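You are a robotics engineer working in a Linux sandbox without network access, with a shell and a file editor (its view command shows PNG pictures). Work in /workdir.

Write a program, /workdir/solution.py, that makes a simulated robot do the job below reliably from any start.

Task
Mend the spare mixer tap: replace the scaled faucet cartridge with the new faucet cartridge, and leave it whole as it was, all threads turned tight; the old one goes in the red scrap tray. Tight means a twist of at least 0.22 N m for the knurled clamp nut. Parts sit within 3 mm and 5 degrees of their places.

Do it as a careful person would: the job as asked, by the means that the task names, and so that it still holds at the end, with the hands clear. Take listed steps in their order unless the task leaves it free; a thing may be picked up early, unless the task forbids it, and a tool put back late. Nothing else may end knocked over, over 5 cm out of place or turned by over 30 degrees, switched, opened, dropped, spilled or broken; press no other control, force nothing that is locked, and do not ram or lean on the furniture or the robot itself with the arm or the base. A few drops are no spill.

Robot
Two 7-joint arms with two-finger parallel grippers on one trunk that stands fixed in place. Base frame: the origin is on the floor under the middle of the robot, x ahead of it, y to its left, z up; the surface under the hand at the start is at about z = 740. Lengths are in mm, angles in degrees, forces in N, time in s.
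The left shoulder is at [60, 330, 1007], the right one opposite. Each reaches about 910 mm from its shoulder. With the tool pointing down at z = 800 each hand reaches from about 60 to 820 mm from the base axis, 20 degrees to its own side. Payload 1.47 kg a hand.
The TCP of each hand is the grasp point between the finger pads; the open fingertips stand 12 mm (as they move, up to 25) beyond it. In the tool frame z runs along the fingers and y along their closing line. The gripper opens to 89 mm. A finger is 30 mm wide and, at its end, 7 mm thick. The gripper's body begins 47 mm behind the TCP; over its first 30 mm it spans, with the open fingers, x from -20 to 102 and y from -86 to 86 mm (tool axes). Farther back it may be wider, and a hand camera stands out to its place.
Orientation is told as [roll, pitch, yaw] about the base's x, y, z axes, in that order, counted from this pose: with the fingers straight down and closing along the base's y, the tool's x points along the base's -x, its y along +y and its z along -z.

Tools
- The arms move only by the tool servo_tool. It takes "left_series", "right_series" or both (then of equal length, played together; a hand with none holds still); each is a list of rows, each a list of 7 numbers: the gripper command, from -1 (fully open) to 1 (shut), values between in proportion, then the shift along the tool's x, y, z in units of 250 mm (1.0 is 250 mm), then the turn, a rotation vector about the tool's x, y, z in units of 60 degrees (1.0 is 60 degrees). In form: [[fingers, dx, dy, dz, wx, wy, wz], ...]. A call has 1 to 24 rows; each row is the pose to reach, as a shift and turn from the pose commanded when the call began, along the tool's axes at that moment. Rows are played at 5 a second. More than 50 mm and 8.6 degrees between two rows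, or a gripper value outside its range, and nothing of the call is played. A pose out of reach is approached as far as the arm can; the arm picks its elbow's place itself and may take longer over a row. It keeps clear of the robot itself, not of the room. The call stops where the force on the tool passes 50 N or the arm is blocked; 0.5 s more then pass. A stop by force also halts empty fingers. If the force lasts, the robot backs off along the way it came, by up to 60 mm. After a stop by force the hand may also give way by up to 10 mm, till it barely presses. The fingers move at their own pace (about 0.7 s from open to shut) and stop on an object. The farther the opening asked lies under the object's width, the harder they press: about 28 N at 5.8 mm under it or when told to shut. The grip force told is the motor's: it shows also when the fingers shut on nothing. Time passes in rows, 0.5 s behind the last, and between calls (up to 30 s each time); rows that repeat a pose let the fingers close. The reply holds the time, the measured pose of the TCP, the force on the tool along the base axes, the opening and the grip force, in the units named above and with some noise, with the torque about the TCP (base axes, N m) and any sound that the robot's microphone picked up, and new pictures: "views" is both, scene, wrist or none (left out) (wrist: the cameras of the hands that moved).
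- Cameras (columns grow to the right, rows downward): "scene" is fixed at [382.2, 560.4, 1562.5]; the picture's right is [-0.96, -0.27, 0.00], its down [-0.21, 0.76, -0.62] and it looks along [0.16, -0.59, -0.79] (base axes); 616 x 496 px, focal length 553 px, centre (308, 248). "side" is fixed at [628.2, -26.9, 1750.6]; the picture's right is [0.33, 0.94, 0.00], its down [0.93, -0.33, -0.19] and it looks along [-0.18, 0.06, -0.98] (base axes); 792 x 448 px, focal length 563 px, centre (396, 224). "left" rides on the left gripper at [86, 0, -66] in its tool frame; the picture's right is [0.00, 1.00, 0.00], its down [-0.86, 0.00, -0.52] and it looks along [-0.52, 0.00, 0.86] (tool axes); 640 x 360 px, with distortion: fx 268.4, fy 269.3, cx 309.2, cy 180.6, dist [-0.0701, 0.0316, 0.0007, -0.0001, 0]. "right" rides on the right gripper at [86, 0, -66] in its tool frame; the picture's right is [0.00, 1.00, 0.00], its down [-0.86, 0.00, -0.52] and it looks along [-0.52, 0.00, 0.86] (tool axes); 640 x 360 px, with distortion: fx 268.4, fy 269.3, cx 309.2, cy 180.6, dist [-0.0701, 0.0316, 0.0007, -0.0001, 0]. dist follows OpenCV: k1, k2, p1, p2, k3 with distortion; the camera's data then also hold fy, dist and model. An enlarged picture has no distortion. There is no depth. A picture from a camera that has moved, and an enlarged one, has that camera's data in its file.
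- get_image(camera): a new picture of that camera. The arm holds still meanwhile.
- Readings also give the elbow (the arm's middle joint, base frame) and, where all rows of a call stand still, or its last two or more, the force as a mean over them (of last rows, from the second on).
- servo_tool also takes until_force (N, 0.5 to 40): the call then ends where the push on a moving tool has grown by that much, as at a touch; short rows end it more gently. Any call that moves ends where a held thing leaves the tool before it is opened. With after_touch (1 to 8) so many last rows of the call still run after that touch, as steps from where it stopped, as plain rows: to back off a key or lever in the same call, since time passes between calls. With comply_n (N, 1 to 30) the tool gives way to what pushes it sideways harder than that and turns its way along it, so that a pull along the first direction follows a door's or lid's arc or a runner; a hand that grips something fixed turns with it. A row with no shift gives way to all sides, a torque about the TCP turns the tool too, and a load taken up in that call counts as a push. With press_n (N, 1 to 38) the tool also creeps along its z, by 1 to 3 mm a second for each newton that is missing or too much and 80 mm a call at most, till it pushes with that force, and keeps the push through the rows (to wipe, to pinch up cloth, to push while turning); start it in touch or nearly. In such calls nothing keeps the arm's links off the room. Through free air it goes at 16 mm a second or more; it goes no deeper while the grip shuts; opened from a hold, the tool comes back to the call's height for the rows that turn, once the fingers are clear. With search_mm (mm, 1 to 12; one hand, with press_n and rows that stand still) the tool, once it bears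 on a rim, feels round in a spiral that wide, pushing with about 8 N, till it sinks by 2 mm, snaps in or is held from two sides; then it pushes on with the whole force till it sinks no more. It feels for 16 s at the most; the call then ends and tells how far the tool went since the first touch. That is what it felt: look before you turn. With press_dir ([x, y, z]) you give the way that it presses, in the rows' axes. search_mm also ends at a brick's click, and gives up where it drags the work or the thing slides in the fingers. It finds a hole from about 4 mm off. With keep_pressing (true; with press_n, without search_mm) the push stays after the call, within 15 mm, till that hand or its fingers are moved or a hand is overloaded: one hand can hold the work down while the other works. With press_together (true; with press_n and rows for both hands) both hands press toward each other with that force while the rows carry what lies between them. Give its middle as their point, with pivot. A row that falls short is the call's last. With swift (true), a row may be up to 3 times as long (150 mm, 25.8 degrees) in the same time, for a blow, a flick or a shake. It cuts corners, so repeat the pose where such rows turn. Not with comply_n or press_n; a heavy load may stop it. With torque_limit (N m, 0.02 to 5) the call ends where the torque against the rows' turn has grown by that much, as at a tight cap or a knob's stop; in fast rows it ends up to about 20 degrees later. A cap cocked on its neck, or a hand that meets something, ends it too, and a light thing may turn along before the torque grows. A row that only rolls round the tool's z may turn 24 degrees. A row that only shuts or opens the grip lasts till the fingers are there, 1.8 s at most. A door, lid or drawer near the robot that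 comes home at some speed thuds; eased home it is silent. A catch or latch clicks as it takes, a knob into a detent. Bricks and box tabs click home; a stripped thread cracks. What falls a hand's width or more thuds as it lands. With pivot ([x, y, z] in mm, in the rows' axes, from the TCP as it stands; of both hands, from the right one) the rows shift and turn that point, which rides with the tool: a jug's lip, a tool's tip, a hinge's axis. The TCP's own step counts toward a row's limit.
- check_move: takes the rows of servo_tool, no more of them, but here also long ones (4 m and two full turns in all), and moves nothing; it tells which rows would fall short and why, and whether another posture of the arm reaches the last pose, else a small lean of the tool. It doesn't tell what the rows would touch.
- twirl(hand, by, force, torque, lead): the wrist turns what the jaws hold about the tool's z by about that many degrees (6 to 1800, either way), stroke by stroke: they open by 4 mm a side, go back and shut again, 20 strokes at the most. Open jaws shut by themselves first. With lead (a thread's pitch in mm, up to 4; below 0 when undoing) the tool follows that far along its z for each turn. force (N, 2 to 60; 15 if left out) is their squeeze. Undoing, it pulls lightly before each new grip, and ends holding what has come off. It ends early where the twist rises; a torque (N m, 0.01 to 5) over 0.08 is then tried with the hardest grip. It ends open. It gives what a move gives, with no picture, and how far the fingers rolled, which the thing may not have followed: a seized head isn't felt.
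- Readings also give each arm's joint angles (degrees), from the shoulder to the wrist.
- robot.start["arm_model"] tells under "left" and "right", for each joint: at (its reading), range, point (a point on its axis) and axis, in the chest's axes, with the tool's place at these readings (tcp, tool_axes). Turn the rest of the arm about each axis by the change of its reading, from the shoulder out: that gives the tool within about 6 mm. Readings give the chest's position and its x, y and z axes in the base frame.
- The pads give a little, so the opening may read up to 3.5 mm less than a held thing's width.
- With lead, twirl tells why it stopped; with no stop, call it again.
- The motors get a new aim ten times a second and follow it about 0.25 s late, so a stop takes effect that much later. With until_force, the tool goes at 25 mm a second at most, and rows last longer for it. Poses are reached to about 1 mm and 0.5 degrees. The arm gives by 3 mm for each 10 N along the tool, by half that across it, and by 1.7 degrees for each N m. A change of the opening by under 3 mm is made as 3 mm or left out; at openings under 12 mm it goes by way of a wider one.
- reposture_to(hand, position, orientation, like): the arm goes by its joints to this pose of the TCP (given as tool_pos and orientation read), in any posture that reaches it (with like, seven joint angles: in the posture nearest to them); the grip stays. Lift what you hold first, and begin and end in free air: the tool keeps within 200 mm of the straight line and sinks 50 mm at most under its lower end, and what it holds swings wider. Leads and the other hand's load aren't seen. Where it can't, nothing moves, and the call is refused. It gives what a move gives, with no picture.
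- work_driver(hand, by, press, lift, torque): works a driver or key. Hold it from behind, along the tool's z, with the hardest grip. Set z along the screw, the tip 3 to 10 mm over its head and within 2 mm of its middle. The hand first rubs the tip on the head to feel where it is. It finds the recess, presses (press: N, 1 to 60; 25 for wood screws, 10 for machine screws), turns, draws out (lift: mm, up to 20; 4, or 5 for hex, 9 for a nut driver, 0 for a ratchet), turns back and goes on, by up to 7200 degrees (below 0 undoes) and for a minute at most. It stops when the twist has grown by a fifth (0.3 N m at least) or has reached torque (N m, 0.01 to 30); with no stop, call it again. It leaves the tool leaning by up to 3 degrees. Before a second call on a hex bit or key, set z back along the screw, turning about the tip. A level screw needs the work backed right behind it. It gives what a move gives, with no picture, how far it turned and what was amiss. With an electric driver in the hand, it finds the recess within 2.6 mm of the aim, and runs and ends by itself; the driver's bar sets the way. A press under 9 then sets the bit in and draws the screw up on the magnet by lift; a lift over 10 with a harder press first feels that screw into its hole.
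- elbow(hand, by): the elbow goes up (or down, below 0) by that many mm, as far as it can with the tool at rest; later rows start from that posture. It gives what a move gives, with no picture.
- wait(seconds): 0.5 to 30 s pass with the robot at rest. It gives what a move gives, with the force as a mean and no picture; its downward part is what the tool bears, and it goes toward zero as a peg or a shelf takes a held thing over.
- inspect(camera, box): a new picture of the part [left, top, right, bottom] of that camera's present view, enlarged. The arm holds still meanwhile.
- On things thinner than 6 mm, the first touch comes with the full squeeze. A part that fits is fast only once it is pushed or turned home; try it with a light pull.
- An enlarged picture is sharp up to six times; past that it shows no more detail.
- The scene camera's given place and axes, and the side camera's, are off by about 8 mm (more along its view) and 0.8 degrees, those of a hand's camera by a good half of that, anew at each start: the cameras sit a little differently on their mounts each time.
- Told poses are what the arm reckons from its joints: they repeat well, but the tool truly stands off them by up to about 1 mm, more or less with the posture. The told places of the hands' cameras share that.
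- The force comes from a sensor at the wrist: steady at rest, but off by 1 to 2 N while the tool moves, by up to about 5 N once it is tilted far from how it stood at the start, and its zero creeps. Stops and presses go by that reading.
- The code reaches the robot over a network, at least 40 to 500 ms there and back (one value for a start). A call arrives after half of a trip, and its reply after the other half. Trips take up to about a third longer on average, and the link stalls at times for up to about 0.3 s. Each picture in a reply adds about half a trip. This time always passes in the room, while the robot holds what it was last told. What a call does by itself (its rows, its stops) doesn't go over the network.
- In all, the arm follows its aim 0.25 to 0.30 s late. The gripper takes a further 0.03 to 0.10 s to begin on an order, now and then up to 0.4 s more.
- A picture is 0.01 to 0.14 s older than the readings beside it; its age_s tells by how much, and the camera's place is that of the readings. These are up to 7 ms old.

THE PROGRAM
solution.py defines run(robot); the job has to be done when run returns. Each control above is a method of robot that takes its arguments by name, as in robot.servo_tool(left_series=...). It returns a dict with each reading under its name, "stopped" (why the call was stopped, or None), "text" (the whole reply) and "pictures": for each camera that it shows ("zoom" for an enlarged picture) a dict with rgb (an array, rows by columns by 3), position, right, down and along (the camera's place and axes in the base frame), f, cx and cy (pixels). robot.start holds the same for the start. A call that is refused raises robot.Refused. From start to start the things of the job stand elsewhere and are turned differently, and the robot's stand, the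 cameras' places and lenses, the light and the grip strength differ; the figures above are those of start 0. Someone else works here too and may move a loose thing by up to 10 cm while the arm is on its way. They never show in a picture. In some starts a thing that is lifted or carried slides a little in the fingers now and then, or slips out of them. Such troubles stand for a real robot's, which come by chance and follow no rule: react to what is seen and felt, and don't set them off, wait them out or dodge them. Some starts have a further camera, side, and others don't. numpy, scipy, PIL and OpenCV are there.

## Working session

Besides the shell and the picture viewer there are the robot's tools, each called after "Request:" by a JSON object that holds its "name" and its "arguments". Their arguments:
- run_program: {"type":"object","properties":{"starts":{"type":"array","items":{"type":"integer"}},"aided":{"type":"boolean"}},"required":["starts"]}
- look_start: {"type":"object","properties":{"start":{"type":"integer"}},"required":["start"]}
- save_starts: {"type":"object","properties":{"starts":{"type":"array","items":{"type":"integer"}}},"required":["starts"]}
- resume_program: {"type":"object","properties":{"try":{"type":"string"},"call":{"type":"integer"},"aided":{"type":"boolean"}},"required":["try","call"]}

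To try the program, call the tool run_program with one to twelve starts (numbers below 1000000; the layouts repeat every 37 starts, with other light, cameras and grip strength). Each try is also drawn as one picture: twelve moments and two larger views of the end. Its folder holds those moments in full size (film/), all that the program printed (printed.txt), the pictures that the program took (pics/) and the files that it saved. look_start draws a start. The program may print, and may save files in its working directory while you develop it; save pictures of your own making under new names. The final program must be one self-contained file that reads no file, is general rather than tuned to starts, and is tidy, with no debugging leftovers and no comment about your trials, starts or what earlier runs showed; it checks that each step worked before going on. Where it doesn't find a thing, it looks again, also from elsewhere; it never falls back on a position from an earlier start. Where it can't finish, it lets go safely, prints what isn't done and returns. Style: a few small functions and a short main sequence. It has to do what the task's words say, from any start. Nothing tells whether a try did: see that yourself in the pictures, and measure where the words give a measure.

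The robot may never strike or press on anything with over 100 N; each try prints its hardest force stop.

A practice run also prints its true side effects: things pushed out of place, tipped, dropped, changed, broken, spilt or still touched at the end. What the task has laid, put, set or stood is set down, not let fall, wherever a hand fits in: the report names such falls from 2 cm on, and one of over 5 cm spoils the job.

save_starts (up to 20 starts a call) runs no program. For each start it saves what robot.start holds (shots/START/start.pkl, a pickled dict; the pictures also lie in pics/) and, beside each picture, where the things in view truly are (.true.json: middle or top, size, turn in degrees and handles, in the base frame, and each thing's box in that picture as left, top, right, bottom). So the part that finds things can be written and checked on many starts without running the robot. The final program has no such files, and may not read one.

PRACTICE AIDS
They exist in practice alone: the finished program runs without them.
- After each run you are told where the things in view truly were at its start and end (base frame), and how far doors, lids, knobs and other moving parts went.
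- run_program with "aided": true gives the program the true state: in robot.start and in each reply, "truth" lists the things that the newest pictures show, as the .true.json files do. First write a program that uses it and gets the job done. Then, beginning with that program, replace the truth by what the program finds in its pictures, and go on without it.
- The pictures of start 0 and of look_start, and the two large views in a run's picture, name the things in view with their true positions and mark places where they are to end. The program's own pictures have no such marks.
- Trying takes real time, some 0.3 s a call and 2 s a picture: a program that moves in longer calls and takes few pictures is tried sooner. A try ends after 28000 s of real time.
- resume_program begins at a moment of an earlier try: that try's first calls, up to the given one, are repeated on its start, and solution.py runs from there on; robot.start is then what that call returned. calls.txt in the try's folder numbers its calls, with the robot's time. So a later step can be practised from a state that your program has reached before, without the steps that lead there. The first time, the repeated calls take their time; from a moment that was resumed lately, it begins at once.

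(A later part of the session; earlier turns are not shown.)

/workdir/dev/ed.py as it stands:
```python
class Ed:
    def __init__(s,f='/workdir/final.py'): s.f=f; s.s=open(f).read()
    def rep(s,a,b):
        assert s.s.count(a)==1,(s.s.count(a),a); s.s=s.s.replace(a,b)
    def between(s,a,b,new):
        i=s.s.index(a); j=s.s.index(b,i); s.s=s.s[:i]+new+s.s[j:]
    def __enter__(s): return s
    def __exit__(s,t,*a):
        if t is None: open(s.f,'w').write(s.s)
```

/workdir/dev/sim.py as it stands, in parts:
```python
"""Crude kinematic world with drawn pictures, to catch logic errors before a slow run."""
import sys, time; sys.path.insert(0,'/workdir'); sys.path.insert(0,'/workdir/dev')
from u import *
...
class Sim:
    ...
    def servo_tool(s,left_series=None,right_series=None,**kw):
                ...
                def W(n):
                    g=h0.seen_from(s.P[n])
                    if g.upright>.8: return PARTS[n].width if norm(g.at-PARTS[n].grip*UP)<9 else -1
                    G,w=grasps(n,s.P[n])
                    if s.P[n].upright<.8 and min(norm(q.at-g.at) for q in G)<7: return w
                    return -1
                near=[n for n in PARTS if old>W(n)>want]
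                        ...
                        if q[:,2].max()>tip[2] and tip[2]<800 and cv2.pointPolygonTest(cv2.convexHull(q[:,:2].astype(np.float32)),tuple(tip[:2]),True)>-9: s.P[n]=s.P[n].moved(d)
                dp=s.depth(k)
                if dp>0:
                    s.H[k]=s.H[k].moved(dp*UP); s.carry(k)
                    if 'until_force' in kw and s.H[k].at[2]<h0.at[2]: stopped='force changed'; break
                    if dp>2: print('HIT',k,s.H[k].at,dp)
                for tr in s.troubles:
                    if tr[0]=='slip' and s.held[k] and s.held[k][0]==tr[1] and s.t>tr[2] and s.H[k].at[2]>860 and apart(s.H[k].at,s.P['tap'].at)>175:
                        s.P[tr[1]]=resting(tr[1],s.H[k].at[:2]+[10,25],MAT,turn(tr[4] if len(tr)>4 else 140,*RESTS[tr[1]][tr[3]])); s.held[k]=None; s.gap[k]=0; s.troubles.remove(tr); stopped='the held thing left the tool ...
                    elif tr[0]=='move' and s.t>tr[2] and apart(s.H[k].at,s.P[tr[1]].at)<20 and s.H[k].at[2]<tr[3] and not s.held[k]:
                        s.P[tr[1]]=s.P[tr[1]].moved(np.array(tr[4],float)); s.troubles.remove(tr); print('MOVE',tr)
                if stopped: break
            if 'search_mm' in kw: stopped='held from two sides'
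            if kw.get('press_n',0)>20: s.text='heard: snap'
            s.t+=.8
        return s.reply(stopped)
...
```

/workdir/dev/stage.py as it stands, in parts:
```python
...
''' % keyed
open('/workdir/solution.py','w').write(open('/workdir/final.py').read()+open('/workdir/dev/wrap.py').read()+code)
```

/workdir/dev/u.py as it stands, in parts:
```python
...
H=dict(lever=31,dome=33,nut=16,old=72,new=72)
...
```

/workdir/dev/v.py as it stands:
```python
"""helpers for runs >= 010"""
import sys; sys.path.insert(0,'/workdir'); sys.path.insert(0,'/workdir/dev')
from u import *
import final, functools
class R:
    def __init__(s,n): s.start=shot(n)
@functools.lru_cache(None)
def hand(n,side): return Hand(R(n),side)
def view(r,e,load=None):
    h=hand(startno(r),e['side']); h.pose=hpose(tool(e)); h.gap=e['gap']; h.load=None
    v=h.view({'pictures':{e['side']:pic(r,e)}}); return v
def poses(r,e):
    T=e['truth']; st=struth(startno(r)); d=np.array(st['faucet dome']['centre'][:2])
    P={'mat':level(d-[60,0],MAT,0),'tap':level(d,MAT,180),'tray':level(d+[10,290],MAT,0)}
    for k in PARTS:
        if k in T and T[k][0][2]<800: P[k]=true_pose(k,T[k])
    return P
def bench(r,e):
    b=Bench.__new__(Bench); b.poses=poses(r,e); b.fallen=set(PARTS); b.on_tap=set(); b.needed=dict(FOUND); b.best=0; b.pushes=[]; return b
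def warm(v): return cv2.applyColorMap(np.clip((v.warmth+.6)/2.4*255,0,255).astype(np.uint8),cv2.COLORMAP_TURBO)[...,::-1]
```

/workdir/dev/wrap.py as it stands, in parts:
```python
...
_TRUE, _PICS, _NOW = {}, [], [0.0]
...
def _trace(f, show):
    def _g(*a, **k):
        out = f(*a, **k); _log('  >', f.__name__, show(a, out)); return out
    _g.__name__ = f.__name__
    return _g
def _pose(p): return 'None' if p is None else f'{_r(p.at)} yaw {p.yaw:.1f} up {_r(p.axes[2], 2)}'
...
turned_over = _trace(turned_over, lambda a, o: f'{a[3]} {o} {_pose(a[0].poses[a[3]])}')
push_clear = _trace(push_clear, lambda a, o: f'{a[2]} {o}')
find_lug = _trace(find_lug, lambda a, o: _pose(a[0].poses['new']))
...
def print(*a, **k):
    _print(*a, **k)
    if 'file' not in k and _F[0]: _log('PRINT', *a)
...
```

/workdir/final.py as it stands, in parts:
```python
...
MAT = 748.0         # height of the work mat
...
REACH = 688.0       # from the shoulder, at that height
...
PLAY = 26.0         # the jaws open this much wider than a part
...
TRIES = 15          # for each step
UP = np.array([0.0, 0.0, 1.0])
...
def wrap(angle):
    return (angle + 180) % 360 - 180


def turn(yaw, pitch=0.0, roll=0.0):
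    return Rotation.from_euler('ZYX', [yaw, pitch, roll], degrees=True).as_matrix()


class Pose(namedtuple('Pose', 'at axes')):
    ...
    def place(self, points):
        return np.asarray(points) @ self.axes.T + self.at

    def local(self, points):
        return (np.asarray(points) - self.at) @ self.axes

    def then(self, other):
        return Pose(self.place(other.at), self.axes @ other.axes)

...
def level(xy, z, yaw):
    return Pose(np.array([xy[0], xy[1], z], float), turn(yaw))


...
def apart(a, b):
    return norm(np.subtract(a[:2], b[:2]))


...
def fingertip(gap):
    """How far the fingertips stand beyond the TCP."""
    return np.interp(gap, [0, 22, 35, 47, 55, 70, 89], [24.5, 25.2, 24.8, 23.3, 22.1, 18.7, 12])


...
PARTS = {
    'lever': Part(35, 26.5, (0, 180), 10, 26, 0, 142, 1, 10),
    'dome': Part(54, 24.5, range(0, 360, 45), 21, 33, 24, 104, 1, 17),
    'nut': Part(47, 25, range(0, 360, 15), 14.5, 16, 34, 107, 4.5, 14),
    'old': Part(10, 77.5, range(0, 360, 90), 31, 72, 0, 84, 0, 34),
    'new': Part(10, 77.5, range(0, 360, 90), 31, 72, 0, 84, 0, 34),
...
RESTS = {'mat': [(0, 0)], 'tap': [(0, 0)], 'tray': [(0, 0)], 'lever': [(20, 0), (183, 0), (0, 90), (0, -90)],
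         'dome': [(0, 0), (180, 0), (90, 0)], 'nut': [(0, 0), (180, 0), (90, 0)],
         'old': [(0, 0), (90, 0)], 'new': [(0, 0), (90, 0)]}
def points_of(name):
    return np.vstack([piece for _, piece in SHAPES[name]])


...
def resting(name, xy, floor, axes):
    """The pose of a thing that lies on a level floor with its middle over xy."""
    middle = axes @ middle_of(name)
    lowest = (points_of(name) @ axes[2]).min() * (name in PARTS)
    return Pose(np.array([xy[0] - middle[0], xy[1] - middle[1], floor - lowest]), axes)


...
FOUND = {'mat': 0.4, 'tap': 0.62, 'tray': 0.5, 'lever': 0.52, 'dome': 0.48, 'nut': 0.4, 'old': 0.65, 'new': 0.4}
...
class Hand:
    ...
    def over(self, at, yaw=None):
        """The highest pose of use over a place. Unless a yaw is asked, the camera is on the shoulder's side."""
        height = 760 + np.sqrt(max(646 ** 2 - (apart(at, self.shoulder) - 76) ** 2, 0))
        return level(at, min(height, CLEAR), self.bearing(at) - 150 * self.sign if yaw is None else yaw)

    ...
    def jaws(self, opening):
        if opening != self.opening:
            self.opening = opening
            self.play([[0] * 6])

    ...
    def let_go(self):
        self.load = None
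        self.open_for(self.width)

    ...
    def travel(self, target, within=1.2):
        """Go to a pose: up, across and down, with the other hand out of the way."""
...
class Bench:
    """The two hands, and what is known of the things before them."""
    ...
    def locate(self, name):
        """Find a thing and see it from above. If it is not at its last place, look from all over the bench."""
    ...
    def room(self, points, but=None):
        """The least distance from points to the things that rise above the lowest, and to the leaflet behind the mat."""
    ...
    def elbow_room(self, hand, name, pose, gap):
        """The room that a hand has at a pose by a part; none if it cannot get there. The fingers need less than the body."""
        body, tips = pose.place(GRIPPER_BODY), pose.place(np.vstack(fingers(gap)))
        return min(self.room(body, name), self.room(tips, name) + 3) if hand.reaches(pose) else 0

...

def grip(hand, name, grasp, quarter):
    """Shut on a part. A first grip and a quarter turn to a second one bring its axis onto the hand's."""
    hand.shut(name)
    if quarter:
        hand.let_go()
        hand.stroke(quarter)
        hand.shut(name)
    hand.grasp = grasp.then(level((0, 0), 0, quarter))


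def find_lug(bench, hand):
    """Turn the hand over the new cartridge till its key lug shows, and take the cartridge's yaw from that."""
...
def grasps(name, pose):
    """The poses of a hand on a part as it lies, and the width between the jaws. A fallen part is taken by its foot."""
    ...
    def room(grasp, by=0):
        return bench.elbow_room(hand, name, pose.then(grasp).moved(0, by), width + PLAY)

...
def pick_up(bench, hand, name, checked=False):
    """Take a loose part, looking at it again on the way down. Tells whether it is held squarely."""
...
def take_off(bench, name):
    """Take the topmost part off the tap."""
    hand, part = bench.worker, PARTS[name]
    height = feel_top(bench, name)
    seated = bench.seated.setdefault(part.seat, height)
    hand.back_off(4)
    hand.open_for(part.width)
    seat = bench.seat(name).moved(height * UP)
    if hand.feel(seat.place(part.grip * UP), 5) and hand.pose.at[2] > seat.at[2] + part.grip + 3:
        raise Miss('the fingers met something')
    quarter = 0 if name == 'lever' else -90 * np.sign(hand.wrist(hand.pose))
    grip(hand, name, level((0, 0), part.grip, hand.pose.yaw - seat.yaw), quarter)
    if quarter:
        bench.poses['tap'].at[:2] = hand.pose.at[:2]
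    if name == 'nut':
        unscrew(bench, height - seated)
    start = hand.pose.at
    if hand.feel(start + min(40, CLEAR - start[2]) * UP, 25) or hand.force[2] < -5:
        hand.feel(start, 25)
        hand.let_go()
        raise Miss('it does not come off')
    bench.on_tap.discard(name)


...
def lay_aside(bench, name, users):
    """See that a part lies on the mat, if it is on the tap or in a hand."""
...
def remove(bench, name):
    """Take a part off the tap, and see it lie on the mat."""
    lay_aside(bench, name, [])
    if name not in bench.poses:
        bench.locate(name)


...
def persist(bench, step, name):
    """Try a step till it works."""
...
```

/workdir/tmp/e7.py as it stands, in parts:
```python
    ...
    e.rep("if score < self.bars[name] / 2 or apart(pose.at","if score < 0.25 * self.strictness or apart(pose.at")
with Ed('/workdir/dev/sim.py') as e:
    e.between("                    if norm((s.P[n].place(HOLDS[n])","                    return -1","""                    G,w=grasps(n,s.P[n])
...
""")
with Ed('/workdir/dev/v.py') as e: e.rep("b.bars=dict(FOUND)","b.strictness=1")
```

```bash
cd /workdir; cat > tmp/e2.py <<'E'
import sys; sys.path.insert(0,'/workdir/dev')
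from ed import Ed
with Ed() as e:
    e.rep('''def grip(hand, name, grasp, quarter):''','''def grip(bench, hand, name, grasp, quarter):''')
    e.rep('''    hand.grasp = grasp.then(level((0, 0), 0, quarter))
''','''    hand.grasp = grasp.then(level((0, 0), 0, quarter))
    bench.poses.pop(name, None)
    bench.attempts, bench.needed[name] = [], FOUND[name]
''')
    e.rep('''    grip(hand, name, grasp, quarter)
    del bench.poses[name]
    bench.attempts, bench.needed[name] = [], FOUND[name]
''','''    grip(bench, hand, name, grasp, quarter)
''')
    e.rep('''    grip(hand, name, level(''','''    grip(bench, hand, name, level(''')
with Ed('/workdir/dev/sim.py') as e:
    e.between('''                    if g.upright>.8: return PARTS''','''                    return -1''','''                    if g.upright>.99: return PARTS[n].width if norm(g.at-PARTS[n].grip*UP)<9 else -1
                    G,w=grasps(n,s.P[n]); t=-fingertip(w)*UP
                    if min(norm(q.place(t)-g.place(t)) for q in G)<11: return w
''')
    e.rep('''                    elif tr[0]=='move\'''','''                    elif tr[0]=='drop' and s.held[k] and s.held[k][0]==tr[1] and s.t>tr[2] and s.H[k].at[2]>940:
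                        s.P[tr[1]]=resting(tr[1],s.P['tap'].at[:2]+tr[5],MAT+tr[6],turn(tr[4],*RESTS[tr[1]][tr[3]])); s.held[k]=None; s.gap[k]=0; s.troubles.remove(tr); stopped='the held thing left the tool'; print('DROP',tr)
                    elif tr[0]=='move\'''')
with Ed('/workdir/dev/v.py') as e: e.rep('b.pushes=[]','b.attempts=[]')
with Ed('/workdir/dev/wrap.py') as e:
    e.rep("push_clear = _trace(","choose_grasp = _trace(choose_grasp, lambda a, o: f'{a[2]} square {o[2]} q {o[1]} hand {_pose(a[0].poses[a[2]].then(o[0]))}')\npush_clear = _trace(")
E
python tmp/e2.py; cd dev; (python sim.py 8 "[('drop','lever',20,0,76,(-63,-50),20)]" > ../tmp/a1.txt 2>&1 &
python sim.py 1 "[('drop','lever',20,0,166,(-48,-132),0)]" > ../tmp/a2.txt 2>&1 &
python sim.py 3 "[('drop','lever',20,1,136,(-27,-124),0),('drop','nut',20,1,0,(24,-120),0)]" > ../tmp/a3.txt 2>&1 &
python sim.py 13 "[('drop','old',20,1,-49,(-78,55),20),('drop','dome',20,1,0,(-29,-123),0)]" > ../tmp/a4.txt 2>&1 & wait); tail -n 30 ../tmp/a[1-4].txt; nproc
```

```text
==> ../tmp/a1.txt <==
0s cpu 4 survey mat [-60.   0.   0.] right
0s cpu 8 survey tap [0. 0. 0.] right
0s cpu 9 survey tray [ 10. 290.   0.] right
0s cpu 10 survey new [ -88. -176.    0.] right
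8s cpu 10 approach tap [0. 0. 0.] right
DROP ('drop', 'lever', 20, 0, 76, (-63, -50), 20)
remove lever: the fingers are empty
remove lever: it is not on the tap
32s cpu 18 remove lever [-72. -85.  26.] right
69s cpu 20 remove dome [-110. -320.    0.] right
142s cpu 22 remove nut [  10. -220.    0.] right
216s cpu 23 scrap old [ 10. 290.   4.] left
264s cpu 24 fit new [-0. -0. 84.] right
359s cpu 25 fit nut [ -0.   0. 107.] right
410s cpu 26 fit dome [  0.   0. 104.] right
482s cpu 38 fit lever [  0.   0. 142.] right
The tap is mended.
8 t 488 cpu 38 calls 229 pics 41 turned 1095 [('new', [-0.0, -0.0, 0.0], 0), ('lever', [0.0, 0.0, 0.0], 0)] old [0. 0. 4.]

==> ../tmp/a2.txt <==
0s cpu 5 survey mat [-60.   0.   0.] right
0s cpu 8 survey tap [0. 0. 0.] right
0s cpu 9 survey tray [ 10. 290.   0.] right
0s cpu 10 survey new [  18. -212.    0.] right
9s cpu 10 approach tap [0. 0. 0.] right
DROP ('drop', 'lever', 20, 0, 166, (-48, -132), 0)
remove lever: the fingers are empty
remove lever: it is not on the tap
36s cpu 17 remove lever [ -13. -141.    6.] right
74s cpu 19 remove dome [ -69. -320.    0.] right
149s cpu 21 remove nut [-109.  180.    0.] right
186s cpu 22 scrap old [ 11. 290.   4.] right
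226s cpu 22 fit new [ 0.  0. 84.] right
324s cpu 23 fit nut [  0.   0. 107.] right
379s cpu 23 fit dome [  0.   0. 104.] right
444s cpu 37 fit lever [ -1.  -0. 142.] right
The tap is mended.
1 t 449 cpu 37 calls 214 pics 36 turned 1095 [('new', [0.0, 0.0, 0.0], -1), ('lever', [-0.6, -0.0, 0.0], 0)] old [1. 0. 4.]

==> ../tmp/a3.txt <==
0s cpu 4 survey mat [-60.   0.   0.] right
0s cpu 7 survey tap [0. 0. 0.] right
0s cpu 8 survey tray [ 10. 290.   0.] right
0s cpu 9 survey new [-117. -222.    0.] right
9s cpu 9 approach tap [0. 0. 0.] right
DROP ('drop', 'lever', 20, 1, 136, (-27, -124), 0)
remove lever: the fingers are empty
remove lever: it is not on the tap
36s cpu 17 remove lever [ -51. -101.   27.] right
74s cpu 19 remove dome [ -10. -320.    0.] right
DROP ('drop', 'nut', 20, 1, 0, (24, -120), 0)
remove nut: the fingers are empty
141s cpu 24 remove nut [  24. -120.   16.] right
214s cpu 25 scrap old [ 10. 290.   4.] left
259s cpu 26 fit new [-0. -0. 84.] right
495s cpu 34 fit nut [ -0.   0. 107.] right
550s cpu 35 fit dome [ -0.   0. 104.] right
719s cpu 45 fit lever [  0.  -0. 142.] right
The tap is mended.
3 t 724 cpu 45 calls 316 pics 53 turned 1095 [('new', [-0.0, -0.0, 0.0], 0), ('lever', [0.0, -0.0, 0.0], 0)] old [0. 0. 4.]

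==> ../tmp/a4.txt <==
0s cpu 3 survey mat [-60.   0.   0.] right
0s cpu 5 survey tap [0. 0. 0.] right
0s cpu 6 survey tray [ 10. 290.   0.] right
0s cpu 7 survey new [   2. -151.    0.] right
9s cpu 7 approach tap [0. 0. 0.] right
38s cpu 8 remove lever [ -41. -302.    6.] right
DROP ('drop', 'dome', 20, 1, 0, (-29, -123), 0)
remove dome: the fingers are empty
68s cpu 13 remove dome [ -29. -123.   33.] right
142s cpu 14 remove nut [-150. -160.    0.] right
DROP ('drop', 'old', 20, 1, -49, (-78, 55), 20)
scrap old: the fingers are empty
scrap old: it is not on the tap
249s cpu 26 scrap old [-24. 280.  22.] left
302s cpu 27 fit new [-0. -0. 84.] right
395s cpu 28 fit nut [ -0.  -0. 107.] right
580s cpu 38 fit dome [ -0.   0. 104.] right
623s cpu 38 fit lever [ -0.   0. 142.] right
The tap is mended.
13 t 628 cpu 38 calls 285 pics 51 turned 1095 [('new', [-0.0, -0.0, 0.0], 1), ('lever', [-0.2, 0.0, 0.0], 0)] old [-34. -10.  22.]
2
```

```bash
cd /workdir; cat > dev/near.py <<'E'


# ---- development experiment: drop parts round the tap's base and recover them
_LIMIT = 760
def _take(bench, name):
    bench.eye = bench.worker
    if not any(hand.load == name for hand in bench.hands):
        bench.locate(name); pick_up(bench, bench.eye, name)
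def _recover(bench, name):
    if name not in bench.on_tap: _take(bench, name)
    lay_aside(bench, name, [bench.worker])
def _run(robot):
    global TRIES
    bench = Bench(robot); TRIES = 6
    seed = int(abs(robot.start['left_tool_pos'][0] * 10 + robot.start['right_tool_pos'][1] * 1000)) + _SEED
    rng = np.random.default_rng(seed)
    names = [['lever'], ['lever', 'dome'], ['lever', 'dome', 'nut'], ['lever', 'dome', 'nut'], ['lever', 'new']][seed % 5]
    for step in [(survey, 'mat'), (survey, 'tap'), (survey, 'tray'), (survey, 'new'), (approach, 'tap')] + [(remove, n) for n in names if n != 'new']:
        persist(bench, *step)
    names = names[::-1]
    while names and _NOW[0] < _LIMIT - 90:
        name = names.pop(0)
        try:
            persist(bench, _take, name)
            hand = next(hand for hand in bench.hands if hand.load)
            for _ in range(500):
                at = bench.poses['tap'].at + [rng.uniform(-105, 25), rng.choice([-1, 1]) * rng.uniform(45, 110), 0]
                pose = level(at, rng.uniform(835, 900), rng.uniform(0, 360))
                if apart(at, hand.shoulder) < REACH and bench.elbow_room(hand, name, pose, hand.width + PLAY) > 8 and \
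                        bench.room(pose.place(hand.grasp.local(points_of(name))), name) > 6: break
            else: pose = hand.over(bench.poses['tap'].at + [-60, 70 * hand.sign, 0])
            try:
                hand.travel(pose, 4); hand.load = None; hand.jaws(hand.width + 12); hand.let_go()
            except Miss as miss: print('CARRY', miss)
            print('DROPPED', name); bench.fallen.add(name)
            persist(bench, _recover, name)
            print('RECOVERED', name); names.append(name)
        except Stuck as stuck:
            print('FAILED', name, stuck); bench.attempts = []
            if name not in bench.poses: bench.on_tap.discard(name)
            for hand in bench.hands:
                if hand.load: return
_SEED = 0
E
cat final.py dev/wrap.py dev/near.py > solution.py; cat dev/simw.py; cp final.py dev/final_run018.py
```

```text
import sys,os
from sim import *
import importlib.util
sp=importlib.util.spec_from_file_location('m','/workdir/solution.py'); m=importlib.util.module_from_spec(sp); sp.loader.exec_module(m)
os.makedirs('/tmp/mock',exist_ok=True); os.chdir('/tmp/mock'); r=Sim(int(sys.argv[1]),eval(sys.argv[2]) if len(sys.argv)>2 else ()); r.start['truth']=list(struth(int(sys.argv[1])).values()); Sim.show=len(sys.argv)>3; m.run(r)
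```

```bash
cd /workdir/dev; timeout 200 python simw.py 5 2>&1 | tail -20; grep -c . /tmp/mock/trace.txt; grep "choose_grasp" /tmp/mock/trace.txt | grep ">" | head
```

```text
_recover nut: it is not where it was
_recover nut: it is not where it was
FAILED nut 6 tries have failed
DROPPED dome
_recover dome: it is not where it was
_recover dome: it had to be pushed clear
_recover dome: it is not where it was
_recover dome: it had to be pushed clear
_recover dome: it is not where it was
_recover dome: it is not where it was
FAILED dome 6 tries have failed
DROPPED lever
_recover lever: it is not where it was
_recover lever: it had to be pushed clear
_recover lever: it is not where it was
_recover lever: it is not where it was
_recover lever: it is not where it was
_recover lever: it is not where it was
FAILED lever 6 tries have failed
time 498.19999999999067
380
[149.2]   > choose_grasp nut square True q -90 hand 497.7 60.0 773.0 yaw -168.3 up 0.00 0.00 1.00
[178.0]   > choose_grasp nut square False q 0 hand 586.0 -184.5 809.2 yaw -87.5 up -0.34 -0.00 0.94
[219.6]   > choose_grasp nut square True q 0 hand 546.0 -177.5 805.6 yaw -100.5 up 0.00 0.00 1.00
[233.2]   > choose_grasp nut square True q 0 hand 543.2 -176.7 805.6 yaw -92.3 up 0.00 0.00 1.00
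[244.6]   > choose_grasp nut square True q 0 hand 544.2 -177.2 805.6 yaw -92.3 up 0.00 0.00 1.00
[256.0]   > choose_grasp nut square True q 0 hand 544.2 -177.2 805.6 yaw -92.3 up 0.00 0.00 1.00
[269.2]   > choose_grasp dome square True q -90 hand 517.6 -300.1 772.5 yaw 153.8 up 0.00 0.00 1.00
[294.7]   > choose_grasp dome square False q 0 hand 638.5 -43.9 808.2 yaw 22.0 up -0.00 0.00 1.00
[328.9]   > choose_grasp dome square False q 0 hand 620.3 -7.7 788.2 yaw 38.5 up 0.00 0.00 1.00
[364.7]   > choose_grasp dome square True q 0 hand 598.3 30.0 788.2 yaw 70.5 up 0.00 0.00 1.00
```

Request:
{"name": "run_program", "arguments": {"starts": [0,1,2,3,4,5,6,8,9,12,13,17], "aided": true}}

```text
start 0: the program ran to its end; ended at 364 s after 182 calls; force stops 0; side effects: none; picture: runs/018_start0/film.png
truly, at the start (base frame, mm): new faucet cartridge middle [450.0, -236.0, 784.0], turned 171.0 degrees; faucet dome middle [558.0, -20.0, 869.0], turned -90.0 degrees; spare faucet lever middle [524.0, -20.0, 906.0], turned -90.0 degrees; scrap top [568.0, 270.0, 752.0], turned -90.0 degrees; spare mixer tap middle [523.0, -20.0, 807.0], turned -90.0 degrees; faucet board middle [498.0, -20.0, 744.0], turned -90.0 degrees
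truly, at the end (base frame, mm): new faucet cartridge middle [450.0, -236.0, 784.0], turned 171.0 degrees; faucet dome middle [558.0, -20.0, 869.0], turned -90.0 degrees; spare faucet lever middle [565.0, -254.0, 763.0], turned 148.0 degrees; scaled faucet cartridge middle [559.0, -20.0, 868.0], turned -90.0 degrees; scrap top [568.0, 270.0, 752.0], turned -90.0 degrees; red scrap tray middle [568.0, 270.0, 760.0], turned -90.0 degrees; lavender guest soap middle [767.0, 330.0, 759.0], turned -86.0 degrees; bamboo drain grid middle [800.0, 428.0, 759.0], turned -2.0 degrees; lavender guest soap middle [833.0, 330.0, 759.0], turned -93.0 degrees
DROPPED lever
RECOVERED lever
DROPPED lever
_recover lever: it is not where it was
_recover lever: cannot see the lever
_recover lever: it is not on the tap
_recover lever: it had to be pushed clear
_recover lever: it is not where it was
_recover lever: cannot see the lever
FAILED lever 6 tries have failed
time 363.6

start 1: the program ran to its end; ended at 547 s after 313 calls; force stops 0; side effects: fr body is still touched; picture: runs/018_start1/film.png
truly, at the start (base frame, mm): new faucet cartridge middle [576.0, -382.0, 784.0], turned 80.0 degrees; faucet dome middle [558.0, -170.0, 869.0], turned -90.0 degrees; spare faucet lever middle [524.0, -170.0, 906.0], turned -90.0 degrees; scrap top [568.0, 120.0, 752.0], turned -90.0 degrees; spare mixer tap middle [523.0, -170.0, 807.0], turned -90.0 degrees; faucet board middle [498.0, -170.0, 744.0], turned -90.0 degrees; red scrap tray middle [568.0, 120.0, 760.0], turned -90.0 degrees
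truly, at the end (base frame, mm): new faucet cartridge middle [576.0, -382.0, 784.0], turned 80.0 degrees; knurled clamp nut middle [558.0, -170.0, 863.0], turned -90.0 degrees; faucet dome middle [638.0, -324.0, 764.0], turned 152.0 degrees; spare faucet lever middle [517.0, -306.0, 757.0], turned -99.0 degrees; scaled faucet cartridge middle [559.0, -170.0, 868.0], turned -90.0 degrees; scrap top [568.0, 120.0, 752.0], turned -90.0 degrees; spare mixer tap middle [523.0, -170.0, 807.0], turned -90.0 degrees; faucet board middle [498.0, -170.0, 744.0], turned -90.0 degrees; faucet leaflet middle [798.0, -128.0, 873.0], turned -88.0 degrees; red scrap tray middle [568.0, 120.0, 760.0], turned -90.0 degrees
DROPPED dome
_recover dome: cannot see the dome
_recover dome: it is not on the tap
_recover dome: it is not where it was
_recover dome: the fingers are empty
_recover dome: it is not where it was
_recover dome: it is not where it was
FAILED dome 6 tries have failed
DROPPED lever
RECOVERED lever
DROPPED lever
_recover lever: the fingers are empty
RECOVERED lever
DROPPED lever
_recover lever: the fingers met something
_recover lever: the fingers met something
_recover lever: the fingers met something
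_recover lever: the fingers met something
_recover lever: the fingers met something
_recover lever: the fingers met something
FAILED lever 6 tries have failed
time 546.5

start 2: the program ran to its end; ended at 548 s after 275 calls; force stops 0; side effects: none; picture: runs/018_start2/film.png
truly, at the start (base frame, mm): new faucet cartridge middle [568.0, -290.0, 784.0], turned -109.0 degrees; faucet dome middle [608.0, -120.0, 869.0], turned -90.0 degrees; spare faucet lever middle [574.0, -120.0, 906.0], turned -90.0 degrees; scrap top [618.0, 170.0, 752.0], turned -90.0 degrees; spare mixer tap middle [573.0, -120.0, 807.0], turned -90.0 degrees; faucet board middle [548.0, -120.0, 744.0], turned -90.0 degrees
truly, at the end (base frame, mm): new faucet cartridge middle [568.0, -290.0, 784.0], turned -109.0 degrees; knurled clamp nut middle [608.0, -120.0, 863.0], turned -90.0 degrees; faucet dome middle [699.0, -578.0, 756.0], turned -144.0 degrees; spare faucet lever middle [547.0, -558.0, 752.0], turned -72.0 degrees; scaled faucet cartridge middle [609.0, -120.0, 868.0], turned -90.0 degrees; scrap top [618.0, 170.0, 752.0], turned -90.0 degrees; spare mixer tap middle [573.0, -120.0, 807.0], turned -90.0 degrees; faucet board middle [548.0, -120.0, 744.0], turned -90.0 degrees; faucet leaflet middle [839.0, -179.0, 873.0], turned -91.0 degrees; red scrap tray middle [618.0, 170.0, 760.0], turned -90.0 degrees; lavender guest soap middle [817.0, 230.0, 759.0], turned -86.0 degrees
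CARRY the fingers are empty
DROPPED dome
_recover dome: cannot see the dome
_recover dome: it is not on the tap
_recover dome: cannot see the dome
_recover dome: it is not on the tap
_recover dome: cannot see the dome
_recover dome: it is not on the tap
FAILED dome 6 tries have failed
CARRY the fingers are empty
DROPPED lever
_recover lever: cannot see the lever
_recover lever: it is not on the tap
_recover lever: cannot see the lever
_recover lever: it is not on the tap
_recover lever: cannot see the lever
_recover lever: it is not on the tap
FAILED lever 6 tries have failed
time 547.9

start 3: the program ran to its end; ended at 761 s after 377 calls; force stops 0; side effects: none; picture: runs/018_start3/film.png
truly, at the start (base frame, mm): new faucet cartridge middle [541.0, -392.0, 784.0], turned 2.0 degrees; faucet dome middle [658.0, -170.0, 869.0], turned -90.0 degrees; spare faucet lever middle [624.0, -170.0, 906.0], turned -90.0 degrees; scrap top [668.0, 120.0, 752.0], turned -90.0 degrees
truly, at the end (base frame, mm): new faucet cartridge middle [541.0, -392.0, 784.0], turned 2.0 degrees; knurled clamp nut middle [574.0, -241.0, 778.0], turned -61.0 degrees; faucet dome middle [488.0, -324.0, 764.0], turned -49.0 degrees; spare faucet lever middle [783.0, -576.0, 752.0], turned 91.0 degrees; scaled faucet cartridge middle [659.0, -170.0, 868.0], turned -90.0 degrees; scrap top [668.0, 120.0, 752.0], turned -90.0 degrees; spare mixer tap middle [623.0, -170.0, 807.0], turned -90.0 degrees; faucet board middle [598.0, -170.0, 744.0], turned -90.0 degrees; faucet leaflet middle [921.0, -151.0, 873.0], turned -79.0 degrees; red scrap tray middle [668.0, 120.0, 760.0], turned -90.0 degrees
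remove lever: the fingers are empty
DROPPED nut
RECOVERED nut
DROPPED dome
_recover dome: cannot see the dome
_recover dome: it is not on the tap
_recover dome: it is not where it was
_recover dome: it had to be pushed clear
_recover dome: it is not where it was
_recover dome: it had to be pushed clear
FAILED dome 6 tries have failed
CARRY the fingers are empty
DROPPED lever
_recover lever: cannot see the lever
_recover lever: it is not on the tap
_recover lever: it had to be pushed clear
_recover lever: it had to be pushed clear
_recover lever: it is not where it was
_recover lever: it had to be pushed clear
FAILED lever 6 tries have failed
DROPPED nut
_recover nut: cannot see the nut

  File "solution.py", line 590, in locate
    if not self.look(name, at):
           ~~~~~~~~~^^^^^^^^^^
  File "solution.py", line 579, in look
    return self.spot([hand.view()], name)
                      ~~~~~~~~~^^
  File "solution.py", line 362, in view
    reply = reply or self.robot.get_image(camera=self.side)
                     ~~~~~~~~~~~~~~~~~~~~^^^^^^^^^^^^^^^^^^
  File "solution.py", line 1151, in call
    if _NOW[0] > _LIMIT: raise TimeoutError('development time limit')
                         ^^^^^^^^^^^^^^^^^^^^^^^^^^^^^^^^^^^^^^^^^^^^
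TimeoutError: development time limit

time 761.1

start 4: the program ran to its end; ended at 763 s after 420 calls; force stops 0; side effects: none; picture: runs/018_start4/film.png
truly, at the start (base frame, mm): new faucet cartridge middle [576.0, -243.0, 784.0], turned 130.0 degrees; faucet dome middle [658.0, -70.0, 869.0], turned -90.0 degrees; spare faucet lever middle [624.0, -70.0, 906.0], turned -90.0 degrees; scrap top [668.0, 220.0, 752.0], turned -90.0 degrees; spare mixer tap middle [623.0, -70.0, 807.0], turned -90.0 degrees; faucet board middle [598.0, -70.0, 744.0], turned -90.0 degrees
truly, at the end (base frame, mm): new faucet cartridge middle [591.0, -268.0, 766.0], turned 67.0 degrees; faucet dome middle [658.0, -70.0, 869.0], turned -90.0 degrees; spare faucet lever middle [506.0, -81.0, 763.0], turned -179.0 degrees; scaled faucet cartridge middle [659.0, -70.0, 868.0], turned -90.0 degrees; scrap top [668.0, 227.0, 752.0], turned -92.0 degrees; faucet board middle [598.0, -70.0, 744.0], turned -90.0 degrees; spare mixer tap middle [623.0, -70.0, 807.0], turned -90.0 degrees; red scrap tray middle [668.0, 227.0, 760.0], turned -92.0 degrees
remove lever: the fingers are empty
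DROPPED new
_recover new: the fingers are empty
_recover new: the fingers met something
_recover new: it had to be pushed clear
_recover new: the fingers are empty
RECOVERED new
DROPPED lever
_recover lever: the fingers met something
_recover lever: it had to be pushed clear
RECOVERED lever
CARRY the fingers are empty
DROPPED new
RECOVERED new
DROPPED lever
_recover lever: it is not where it was
_recover lever: it is not where it was
RECOVERED lever
CARRY the fingers are empty
DROPPED new
_recover new: the fingers met something
_recover new: it had to be pushed clear
RECOVERED new
_take lever: it is not where it was
_take lever: it had to be pushed clear
_take lever: cannot see the lever
_take lever: it is not where it was
nch, bench.eye, name)
                        ~~~~~~~^^^^^^^^^^^^^^^^^^^^^^^^
  File "solution.py", line 814, in pick_up
    hand.move(bench.verify(hand.view(), name, 6).then(grasp))
                           ~~~~~~~~~^^
  File "solution.py", line 362, in view
    reply = reply or self.robot.get_image(camera=self.side)
                     ~~~~~~~~~~~~~~~~~~~~^^^^^^^^^^^^^^^^^^
  File "solution.py", line 1151, in call
    if _NOW[0] > _LIMIT: raise TimeoutError('development time limit')
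                         ^^^^^^^^^^^^^^^^^^^^^^^^^^^^^^^^^^^^^^^^^^^^
TimeoutError: development time limit

time 763.0

start 5: the program ran to its end; ended at 760 s after 432 calls; force stops 0; side effects: none; picture: runs/018_start5/film.png
truly, at the start (base frame, mm): new faucet cartridge middle [622.0, -323.0, 784.0], turned 134.0 degrees; faucet dome middle [608.0, -120.0, 869.0], turned -90.0 degrees; spare faucet lever middle [574.0, -120.0, 906.0], turned -90.0 degrees; scrap top [618.0, 170.0, 752.0], turned -90.0 degrees
truly, at the end (base frame, mm): new faucet cartridge middle [622.0, -323.0, 784.0], turned 134.0 degrees; knurled clamp nut middle [552.0, -432.0, 756.0], turned 153.0 degrees; faucet dome middle [474.0, -33.0, 764.0], turned 21.0 degrees; spare faucet lever middle [594.0, -299.0, 757.0], turned 6.0 degrees; scaled faucet cartridge middle [610.0, -120.0, 868.0], turned -90.0 degrees; scrap top [618.0, 170.0, 752.0], turned -90.0 degrees
DROPPED nut
_recover nut: it is not where it was
_recover nut: it had to be pushed clear
RECOVERED nut
DROPPED dome
RECOVERED dome
DROPPED lever
_recover lever: the fingers met something
_recover lever: it had to be pushed clear
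_recover lever: the fingers met something
_recover lever: it had to be pushed clear
_recover lever: the fingers met something
_recover lever: it had to be pushed clear
FAILED lever 6 tries have failed
DROPPED nut
_recover nut: it is not where it was
_recover nut: it is not where it was
RECOVERED nut
DROPPED dome
_recover dome: it is not where it was
_recover dome: it is not where it was
_recover dome: the fingers are empty
~^^^^^^^^^^^^^^^^^^^^^^^^^^^^^^^^^^^^^^^^^^^^^^^^^^^^^^^^^^^^^^^
  File "solution.py", line 507, in travel
    self.move(top, 6)
    ~~~~~~~~~^^^^^^^^
  File "solution.py", line 463, in move
    if self.play(rows + rows[-1:]):
       ~~~~~~~~~^^^^^^^^^^^^^^^^^^
  File "solution.py", line 393, in play
    reply = self.robot.servo_tool(**{self.side + '_series': series}, **options)
  File "solution.py", line 1151, in call
    if _NOW[0] > _LIMIT: raise TimeoutError('development time limit')
                         ^^^^^^^^^^^^^^^^^^^^^^^^^^^^^^^^^^^^^^^^^^^^
TimeoutError: development time limit

time 760.1

start 6: the program ran to its end; ended at 762 s after 341 calls; force stops 0; side effects: none; picture: runs/018_start6/film.png
truly, at the start (base frame, mm): new faucet cartridge middle [714.0, -163.0, 784.0], turned 117.0 degrees; faucet dome middle [658.0, 30.0, 869.0], turned -90.0 degrees; spare faucet lever middle [624.0, 30.0, 906.0], turned -90.0 degrees; scrap top [668.0, 320.0, 752.0], turned -90.0 degrees; spare mixer tap middle [623.0, 30.0, 807.0], turned -90.0 degrees; faucet board middle [598.0, 30.0, 744.0], turned -90.0 degrees; red scrap tray middle [668.0, 320.0, 760.0], turned -90.0 degrees
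truly, at the end (base frame, mm): new faucet cartridge middle [714.0, -163.0, 784.0], turned 117.0 degrees; knurled clamp nut middle [527.0, -155.0, 756.0], turned 44.0 degrees; faucet dome middle [522.0, 320.0, 764.0], turned -158.0 degrees; spare faucet lever middle [547.0, 183.0, 760.0], turned -164.0 degrees; scaled faucet cartridge middle [660.0, 31.0, 868.0], turned -90.0 degrees; scrap top [668.0, 320.0, 752.0], turned -90.0 degrees; spare mixer tap middle [623.0, 30.0, 807.0], turned -90.0 degrees; faucet board middle [598.0, 30.0, 744.0], turned -90.0 degrees
DROPPED nut
_recover nut: it is not where it was
_recover nut: it had to be pushed clear
RECOVERED nut
DROPPED dome
_recover dome: cannot see the dome
_recover dome: it is not on the tap
_recover dome: it is not where it was
_recover dome: it had to be pushed clear
RECOVERED dome
DROPPED lever
RECOVERED lever
DROPPED nut

  File "solution.py", line 590, in locate
    if not self.look(name, at):
           ~~~~~~~~~^^^^^^^^^^
  File "solution.py", line 579, in look
    return self.spot([hand.view()], name)
                      ~~~~~~~~~^^
  File "solution.py", line 362, in view
    reply = reply or self.robot.get_image(camera=self.side)
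                     ~~~~~~~~~~~~~~~~~~~~^^^^^^^^^^^^^^^^^^
  File "solution.py", line 1151, in call
    if _NOW[0] > _LIMIT: raise TimeoutError('development time limit')
                         ^^^^^^^^^^^^^^^^^^^^^^^^^^^^^^^^^^^^^^^^^^^^
TimeoutError: development time limit

time 761.6

start 8: the program ran to its end; ended at 761 s after 443 calls; force stops 0; side effects: fr nut is still touched; picture: runs/018_start8/film.png
truly, at the start (base frame, mm): new faucet cartridge middle [520.0, -196.0, 784.0], turned 6.0 degrees; faucet dome middle [608.0, -20.0, 869.0], turned -90.0 degrees; spare faucet lever middle [574.0, -20.0, 906.0], turned -90.0 degrees; scrap top [618.0, 270.0, 752.0], turned -90.0 degrees
truly, at the end (base frame, mm): new faucet cartridge middle [522.0, -200.0, 784.0], turned 10.0 degrees; knurled clamp nut middle [471.0, 156.0, 842.0], turned 134.0 degrees; faucet dome middle [648.0, -292.0, 764.0], turned -19.0 degrees; spare faucet lever middle [536.0, -300.0, 760.0], turned -29.0 degrees; scaled faucet cartridge middle [610.0, -20.0, 868.0], turned -90.0 degrees; scrap top [618.0, 270.0, 752.0], turned -90.0 degrees; red scrap tray middle [618.0, 270.0, 760.0], turned -90.0 degrees; faucet board middle [548.0, -20.0, 744.0], turned -90.0 degrees; spare mixer tap middle [573.0, -20.0, 807.0], turned -90.0 degrees; faucet leaflet middle [840.0, 40.0, 873.0], turned -95.0 degrees; lavender guest soap middle [817.0, 330.0, 759.0], turned -86.0 degrees
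DROPPED nut
RECOVERED nut
DROPPED dome
_recover dome: it is not where it was
_recover dome: it is not where it was
RECOVERED dome
DROPPED lever
_recover lever: the fingers met something
_recover lever: it had to be pushed clear
RECOVERED lever
DROPPED nut
RECOVERED nut
DROPPED dome
RECOVERED dome
DROPPED lever
RECOVERED lever
DROPPED nut
_recover nut: it is not where it was
_recover nut: it had to be pushed clear
^^^^^^^^^^
  File "solution.py", line 447, in feel
    return bool(self.play(np.outer(np.arange(1, count + 1) / count, [*way, 0, 0, 0]), until_force=force))
                ~~~~~~~~~^^^^^^^^^^^^^^^^^^^^^^^^^^^^^^^^^^^^^^^^^^^^^^^^^^^^^^^^^^^^^^^^^^^^^^^^^^^^^^^
  File "solution.py", line 393, in play
    reply = self.robot.servo_tool(**{self.side + '_series': series}, **options)
  File "solution.py", line 1151, in call
    if _NOW[0] > _LIMIT: raise TimeoutError('development time limit')
                         ^^^^^^^^^^^^^^^^^^^^^^^^^^^^^^^^^^^^^^^^^^^^
TimeoutError: development time limit

time 760.7

start 9: the program ran to its end; ended at 760 s after 382 calls; force stops 0; side effects: none; picture: runs/018_start9/film.png
truly, at the start (base frame, mm): new faucet cartridge middle [581.0, -323.0, 784.0], turned 101.0 degrees; faucet dome middle [608.0, -170.0, 869.0], turned -90.0 degrees; spare faucet lever middle [574.0, -170.0, 906.0], turned -90.0 degrees; scrap top [618.0, 120.0, 752.0], turned -90.0 degrees; spare mixer tap middle [573.0, -170.0, 807.0], turned -90.0 degrees; faucet board middle [548.0, -170.0, 744.0], turned -90.0 degrees
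truly, at the end (base frame, mm): new faucet cartridge middle [582.0, -330.0, 784.0], turned 85.0 degrees; knurled clamp nut middle [561.0, -289.0, 766.0], turned -26.0 degrees; faucet dome middle [479.0, -374.0, 764.0], turned 47.0 degrees; spare faucet lever middle [451.0, -33.0, 760.0], turned 68.0 degrees; scaled faucet cartridge middle [610.0, -170.0, 868.0], turned -90.0 degrees; scrap top [618.0, 120.0, 752.0], turned -90.0 degrees; faucet board middle [548.0, -170.0, 744.0], turned -90.0 degrees; spare mixer tap middle [573.0, -170.0, 807.0], turned -90.0 degrees; red scrap tray middle [618.0, 120.0, 760.0], turned -90.0 degrees; faucet leaflet middle [858.0, -211.0, 873.0], turned -99.0 degrees; lavender guest soap middle [817.0, 180.0, 759.0], turned -86.0 degrees
DROPPED nut
_recover nut: it is not where it was
_recover nut: it had to be pushed clear
_recover nut: the fingers met something
_recover nut: it had to be pushed clear
_recover nut: the fingers met something
_recover nut: it had to be pushed clear
FAILED nut 6 tries have failed
DROPPED dome
_recover dome: it is not where it was
_recover dome: it had to be pushed clear
RECOVERED dome
DROPPED lever
_recover lever: it is not where it was
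_recover lever: it had to be pushed clear
_recover lever: the fingers met something
_recover lever: it had to be pushed clear
olution.py", line 808, in pick_up
    return pick_up(bench, hand, name, True)
  File "solution.py", line 814, in pick_up
    hand.move(bench.verify(hand.view(), name, 6).then(grasp))
                           ~~~~~~~~~^^
  File "solution.py", line 362, in view
    reply = reply or self.robot.get_image(camera=self.side)
                     ~~~~~~~~~~~~~~~~~~~~^^^^^^^^^^^^^^^^^^
  File "solution.py", line 1151, in call
    if _NOW[0] > _LIMIT: raise TimeoutError('development time limit')
                         ^^^^^^^^^^^^^^^^^^^^^^^^^^^^^^^^^^^^^^^^^^^^
TimeoutError: development time limit

time 760.3

start 12: the program ran to its end; ended at 761 s after 365 calls; force stops 0; side effects: none; picture: runs/018_start12/film.png
truly, at the start (base frame, mm): new faucet cartridge middle [605.0, -345.0, 784.0], turned 24.0 degrees; faucet dome middle [558.0, -170.0, 869.0], turned -90.0 degrees; spare faucet lever middle [524.0, -170.0, 906.0], turned -90.0 degrees; scrap top [568.0, 120.0, 752.0], turned -90.0 degrees; spare mixer tap middle [523.0, -170.0, 807.0], turned -90.0 degrees; faucet board middle [498.0, -170.0, 744.0], turned -90.0 degrees
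truly, at the end (base frame, mm): new faucet cartridge middle [658.0, -358.0, 766.0], turned 75.0 degrees; faucet dome middle [440.0, -116.0, 775.0], turned -55.0 degrees; spare faucet lever middle [507.0, -224.0, 807.0], turned -17.0 degrees; scaled faucet cartridge middle [560.0, -170.0, 868.0], turned -90.0 degrees; scrap top [568.0, 120.0, 752.0], turned -90.0 degrees; red scrap tray middle [568.0, 120.0, 760.0], turned -90.0 degrees; faucet leaflet middle [830.0, -129.0, 873.0], turned -88.0 degrees; spare mixer tap middle [523.0, -170.0, 807.0], turned -90.0 degrees; lavender guest soap middle [767.0, 180.0, 759.0], turned -86.0 degrees; faucet board middle [498.0, -170.0, 744.0], turned -90.0 degrees; lavender guest soap middle [833.0, 180.0, 759.0], turned -93.0 degrees; bamboo drain grid middle [800.0, 278.0, 759.0], turned -2.0 degrees; soap board middle [913.0, 230.0, 744.0], turned -90.0 degrees; china soap dish middle [925.0, 230.0, 758.0], turned -90.0 degrees
DROPPED nut
RECOVERED nut
DROPPED dome
RECOVERED dome
DROPPED lever
_recover lever: it had to be pushed clear
_recover lever: cannot see the lever
_recover lever: it is not on the tap
_recover lever: it had to be pushed clear
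_recover lever: it is not where it was
_recover lever: it had to be pushed clear
FAILED lever 6 tries have failed
DROPPED nut
RECOVERED nut
DROPPED dome
_recover dome: it had to be pushed clear

  File "solution.py", line 590, in locate
    if not self.look(name, at):
           ~~~~~~~~~^^^^^^^^^^
  File "solution.py", line 579, in look
    return self.spot([hand.view()], name)
                      ~~~~~~~~~^^
  File "solution.py", line 362, in view
    reply = reply or self.robot.get_image(camera=self.side)
                     ~~~~~~~~~~~~~~~~~~~~^^^^^^^^^^^^^^^^^^
  File "solution.py", line 1151, in call
    if _NOW[0] > _LIMIT: raise TimeoutError('development time limit')
                         ^^^^^^^^^^^^^^^^^^^^^^^^^^^^^^^^^^^^^^^^^^^^
TimeoutError: development time limit

time 761.3

start 13: the program ran to its end; ended at 761 s after 414 calls; force stops 0; side effects: none; picture: runs/018_start13/film.png
truly, at the start (base frame, mm): new faucet cartridge middle [710.0, -271.0, 784.0], turned -151.0 degrees; faucet dome middle [708.0, -120.0, 869.0], turned -90.0 degrees; spare faucet lever middle [674.0, -120.0, 906.0], turned -90.0 degrees; scrap top [718.0, 170.0, 752.0], turned -90.0 degrees
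truly, at the end (base frame, mm): new faucet cartridge middle [824.0, -284.0, 756.0], turned -177.0 degrees; knurled clamp nut middle [554.0, -382.0, 756.0], turned -72.0 degrees; faucet dome middle [615.0, -304.0, 775.0], turned 65.0 degrees; spare faucet lever middle [757.0, -261.0, 757.0], turned 118.0 degrees; scrap top [718.0, 170.0, 752.0], turned -90.0 degrees; spare mixer tap middle [673.0, -120.0, 807.0], turned -90.0 degrees; faucet board middle [648.0, -120.0, 744.0], turned -90.0 degrees; faucet leaflet middle [960.0, -119.0, 873.0], turned -94.0 degrees
DROPPED nut
RECOVERED nut
DROPPED dome
RECOVERED dome
DROPPED lever
RECOVERED lever
DROPPED nut
_recover nut: it is not where it was
_recover nut: cannot see the nut
_recover nut: it is not on the tap
RECOVERED nut
DROPPED dome
_recover dome: it is not where it was
_recover dome: it had to be pushed clear
RECOVERED dome
DROPPED lever
_recover lever: cannot see the lever
_recover lever: it is not on the tap
^
  File "solution.py", line 1205, in _take
    bench.locate(name); pick_up(bench, bench.eye, name)
                        ~~~~~~~^^^^^^^^^^^^^^^^^^^^^^^^
  File "solution.py", line 805, in pick_up
    view = hand.view()
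  File "solution.py", line 362, in view
    reply = reply or self.robot.get_image(camera=self.side)
                     ~~~~~~~~~~~~~~~~~~~~^^^^^^^^^^^^^^^^^^
  File "solution.py", line 1151, in call
    if _NOW[0] > _LIMIT: raise TimeoutError('development time limit')
                         ^^^^^^^^^^^^^^^^^^^^^^^^^^^^^^^^^^^^^^^^^^^^
TimeoutError: development time limit

time 760.9

start 17: the program ran to its end; ended at 763 s after 332 calls; force stops 0; side effects: none; picture: runs/018_start17/film.png
truly, at the start (base frame, mm): new faucet cartridge middle [668.0, -120.0, 784.0], turned 22.0 degrees; faucet dome middle [608.0, 30.0, 869.0], turned -90.0 degrees; spare faucet lever middle [574.0, 30.0, 906.0], turned -90.0 degrees; scrap top [618.0, 320.0, 752.0], turned -90.0 degrees
truly, at the end (base frame, mm): new faucet cartridge middle [420.0, 57.0, 765.0], turned 90.0 degrees; knurled clamp nut middle [608.0, 30.0, 863.0], turned -90.0 degrees; faucet dome middle [608.0, 30.0, 869.0], turned -90.0 degrees; spare faucet lever middle [567.0, -78.0, 763.0], turned 154.0 degrees; scaled faucet cartridge middle [609.0, 30.0, 868.0], turned -90.0 degrees; scrap top [618.0, 320.0, 752.0], turned -90.0 degrees; spare mixer tap middle [573.0, 30.0, 807.0], turned -90.0 degrees; faucet board middle [548.0, 30.0, 744.0], turned -90.0 degrees; red scrap tray middle [618.0, 320.0, 760.0], turned -90.0 degrees
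DROPPED new
_recover new: it had to be pushed clear
RECOVERED new
DROPPED lever
RECOVERED lever
DROPPED new
_recover new: the fingers met something
_recover new: it had to be pushed clear
RECOVERED new
DROPPED lever
_recover lever: it is not where it was
_recover lever: it had to be pushed clear
_recover lever: it is not where it was
_recover lever: it had to be pushed clear
_recover lever: cannot see the lever
_recover lever: it is not on the tap
FAILED lever 6 tries have failed
DROPPED new
_recover new: it had to be pushed clear
_recover new: it had to be pushed clear
_recover new: it had to be pushed clear
_recover new: it had to be pushed clear
~^^^^^^^^^^^^^^^^^^^^^^^^^^^^^^^^^^^^^^^^^^^^^^^^^^^^^^^^^^^^^^^
  File "solution.py", line 507, in travel
    self.move(top, 6)
    ~~~~~~~~~^^^^^^^^
  File "solution.py", line 463, in move
    if self.play(rows + rows[-1:]):
       ~~~~~~~~~^^^^^^^^^^^^^^^^^^
  File "solution.py", line 393, in play
    reply = self.robot.servo_tool(**{self.side + '_series': series}, **options)
  File "solution.py", line 1151, in call
    if _NOW[0] > _LIMIT: raise TimeoutError('development time limit')
                         ^^^^^^^^^^^^^^^^^^^^^^^^^^^^^^^^^^^^^^^^^^^^
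TimeoutError: development time limit

time 763.2
```

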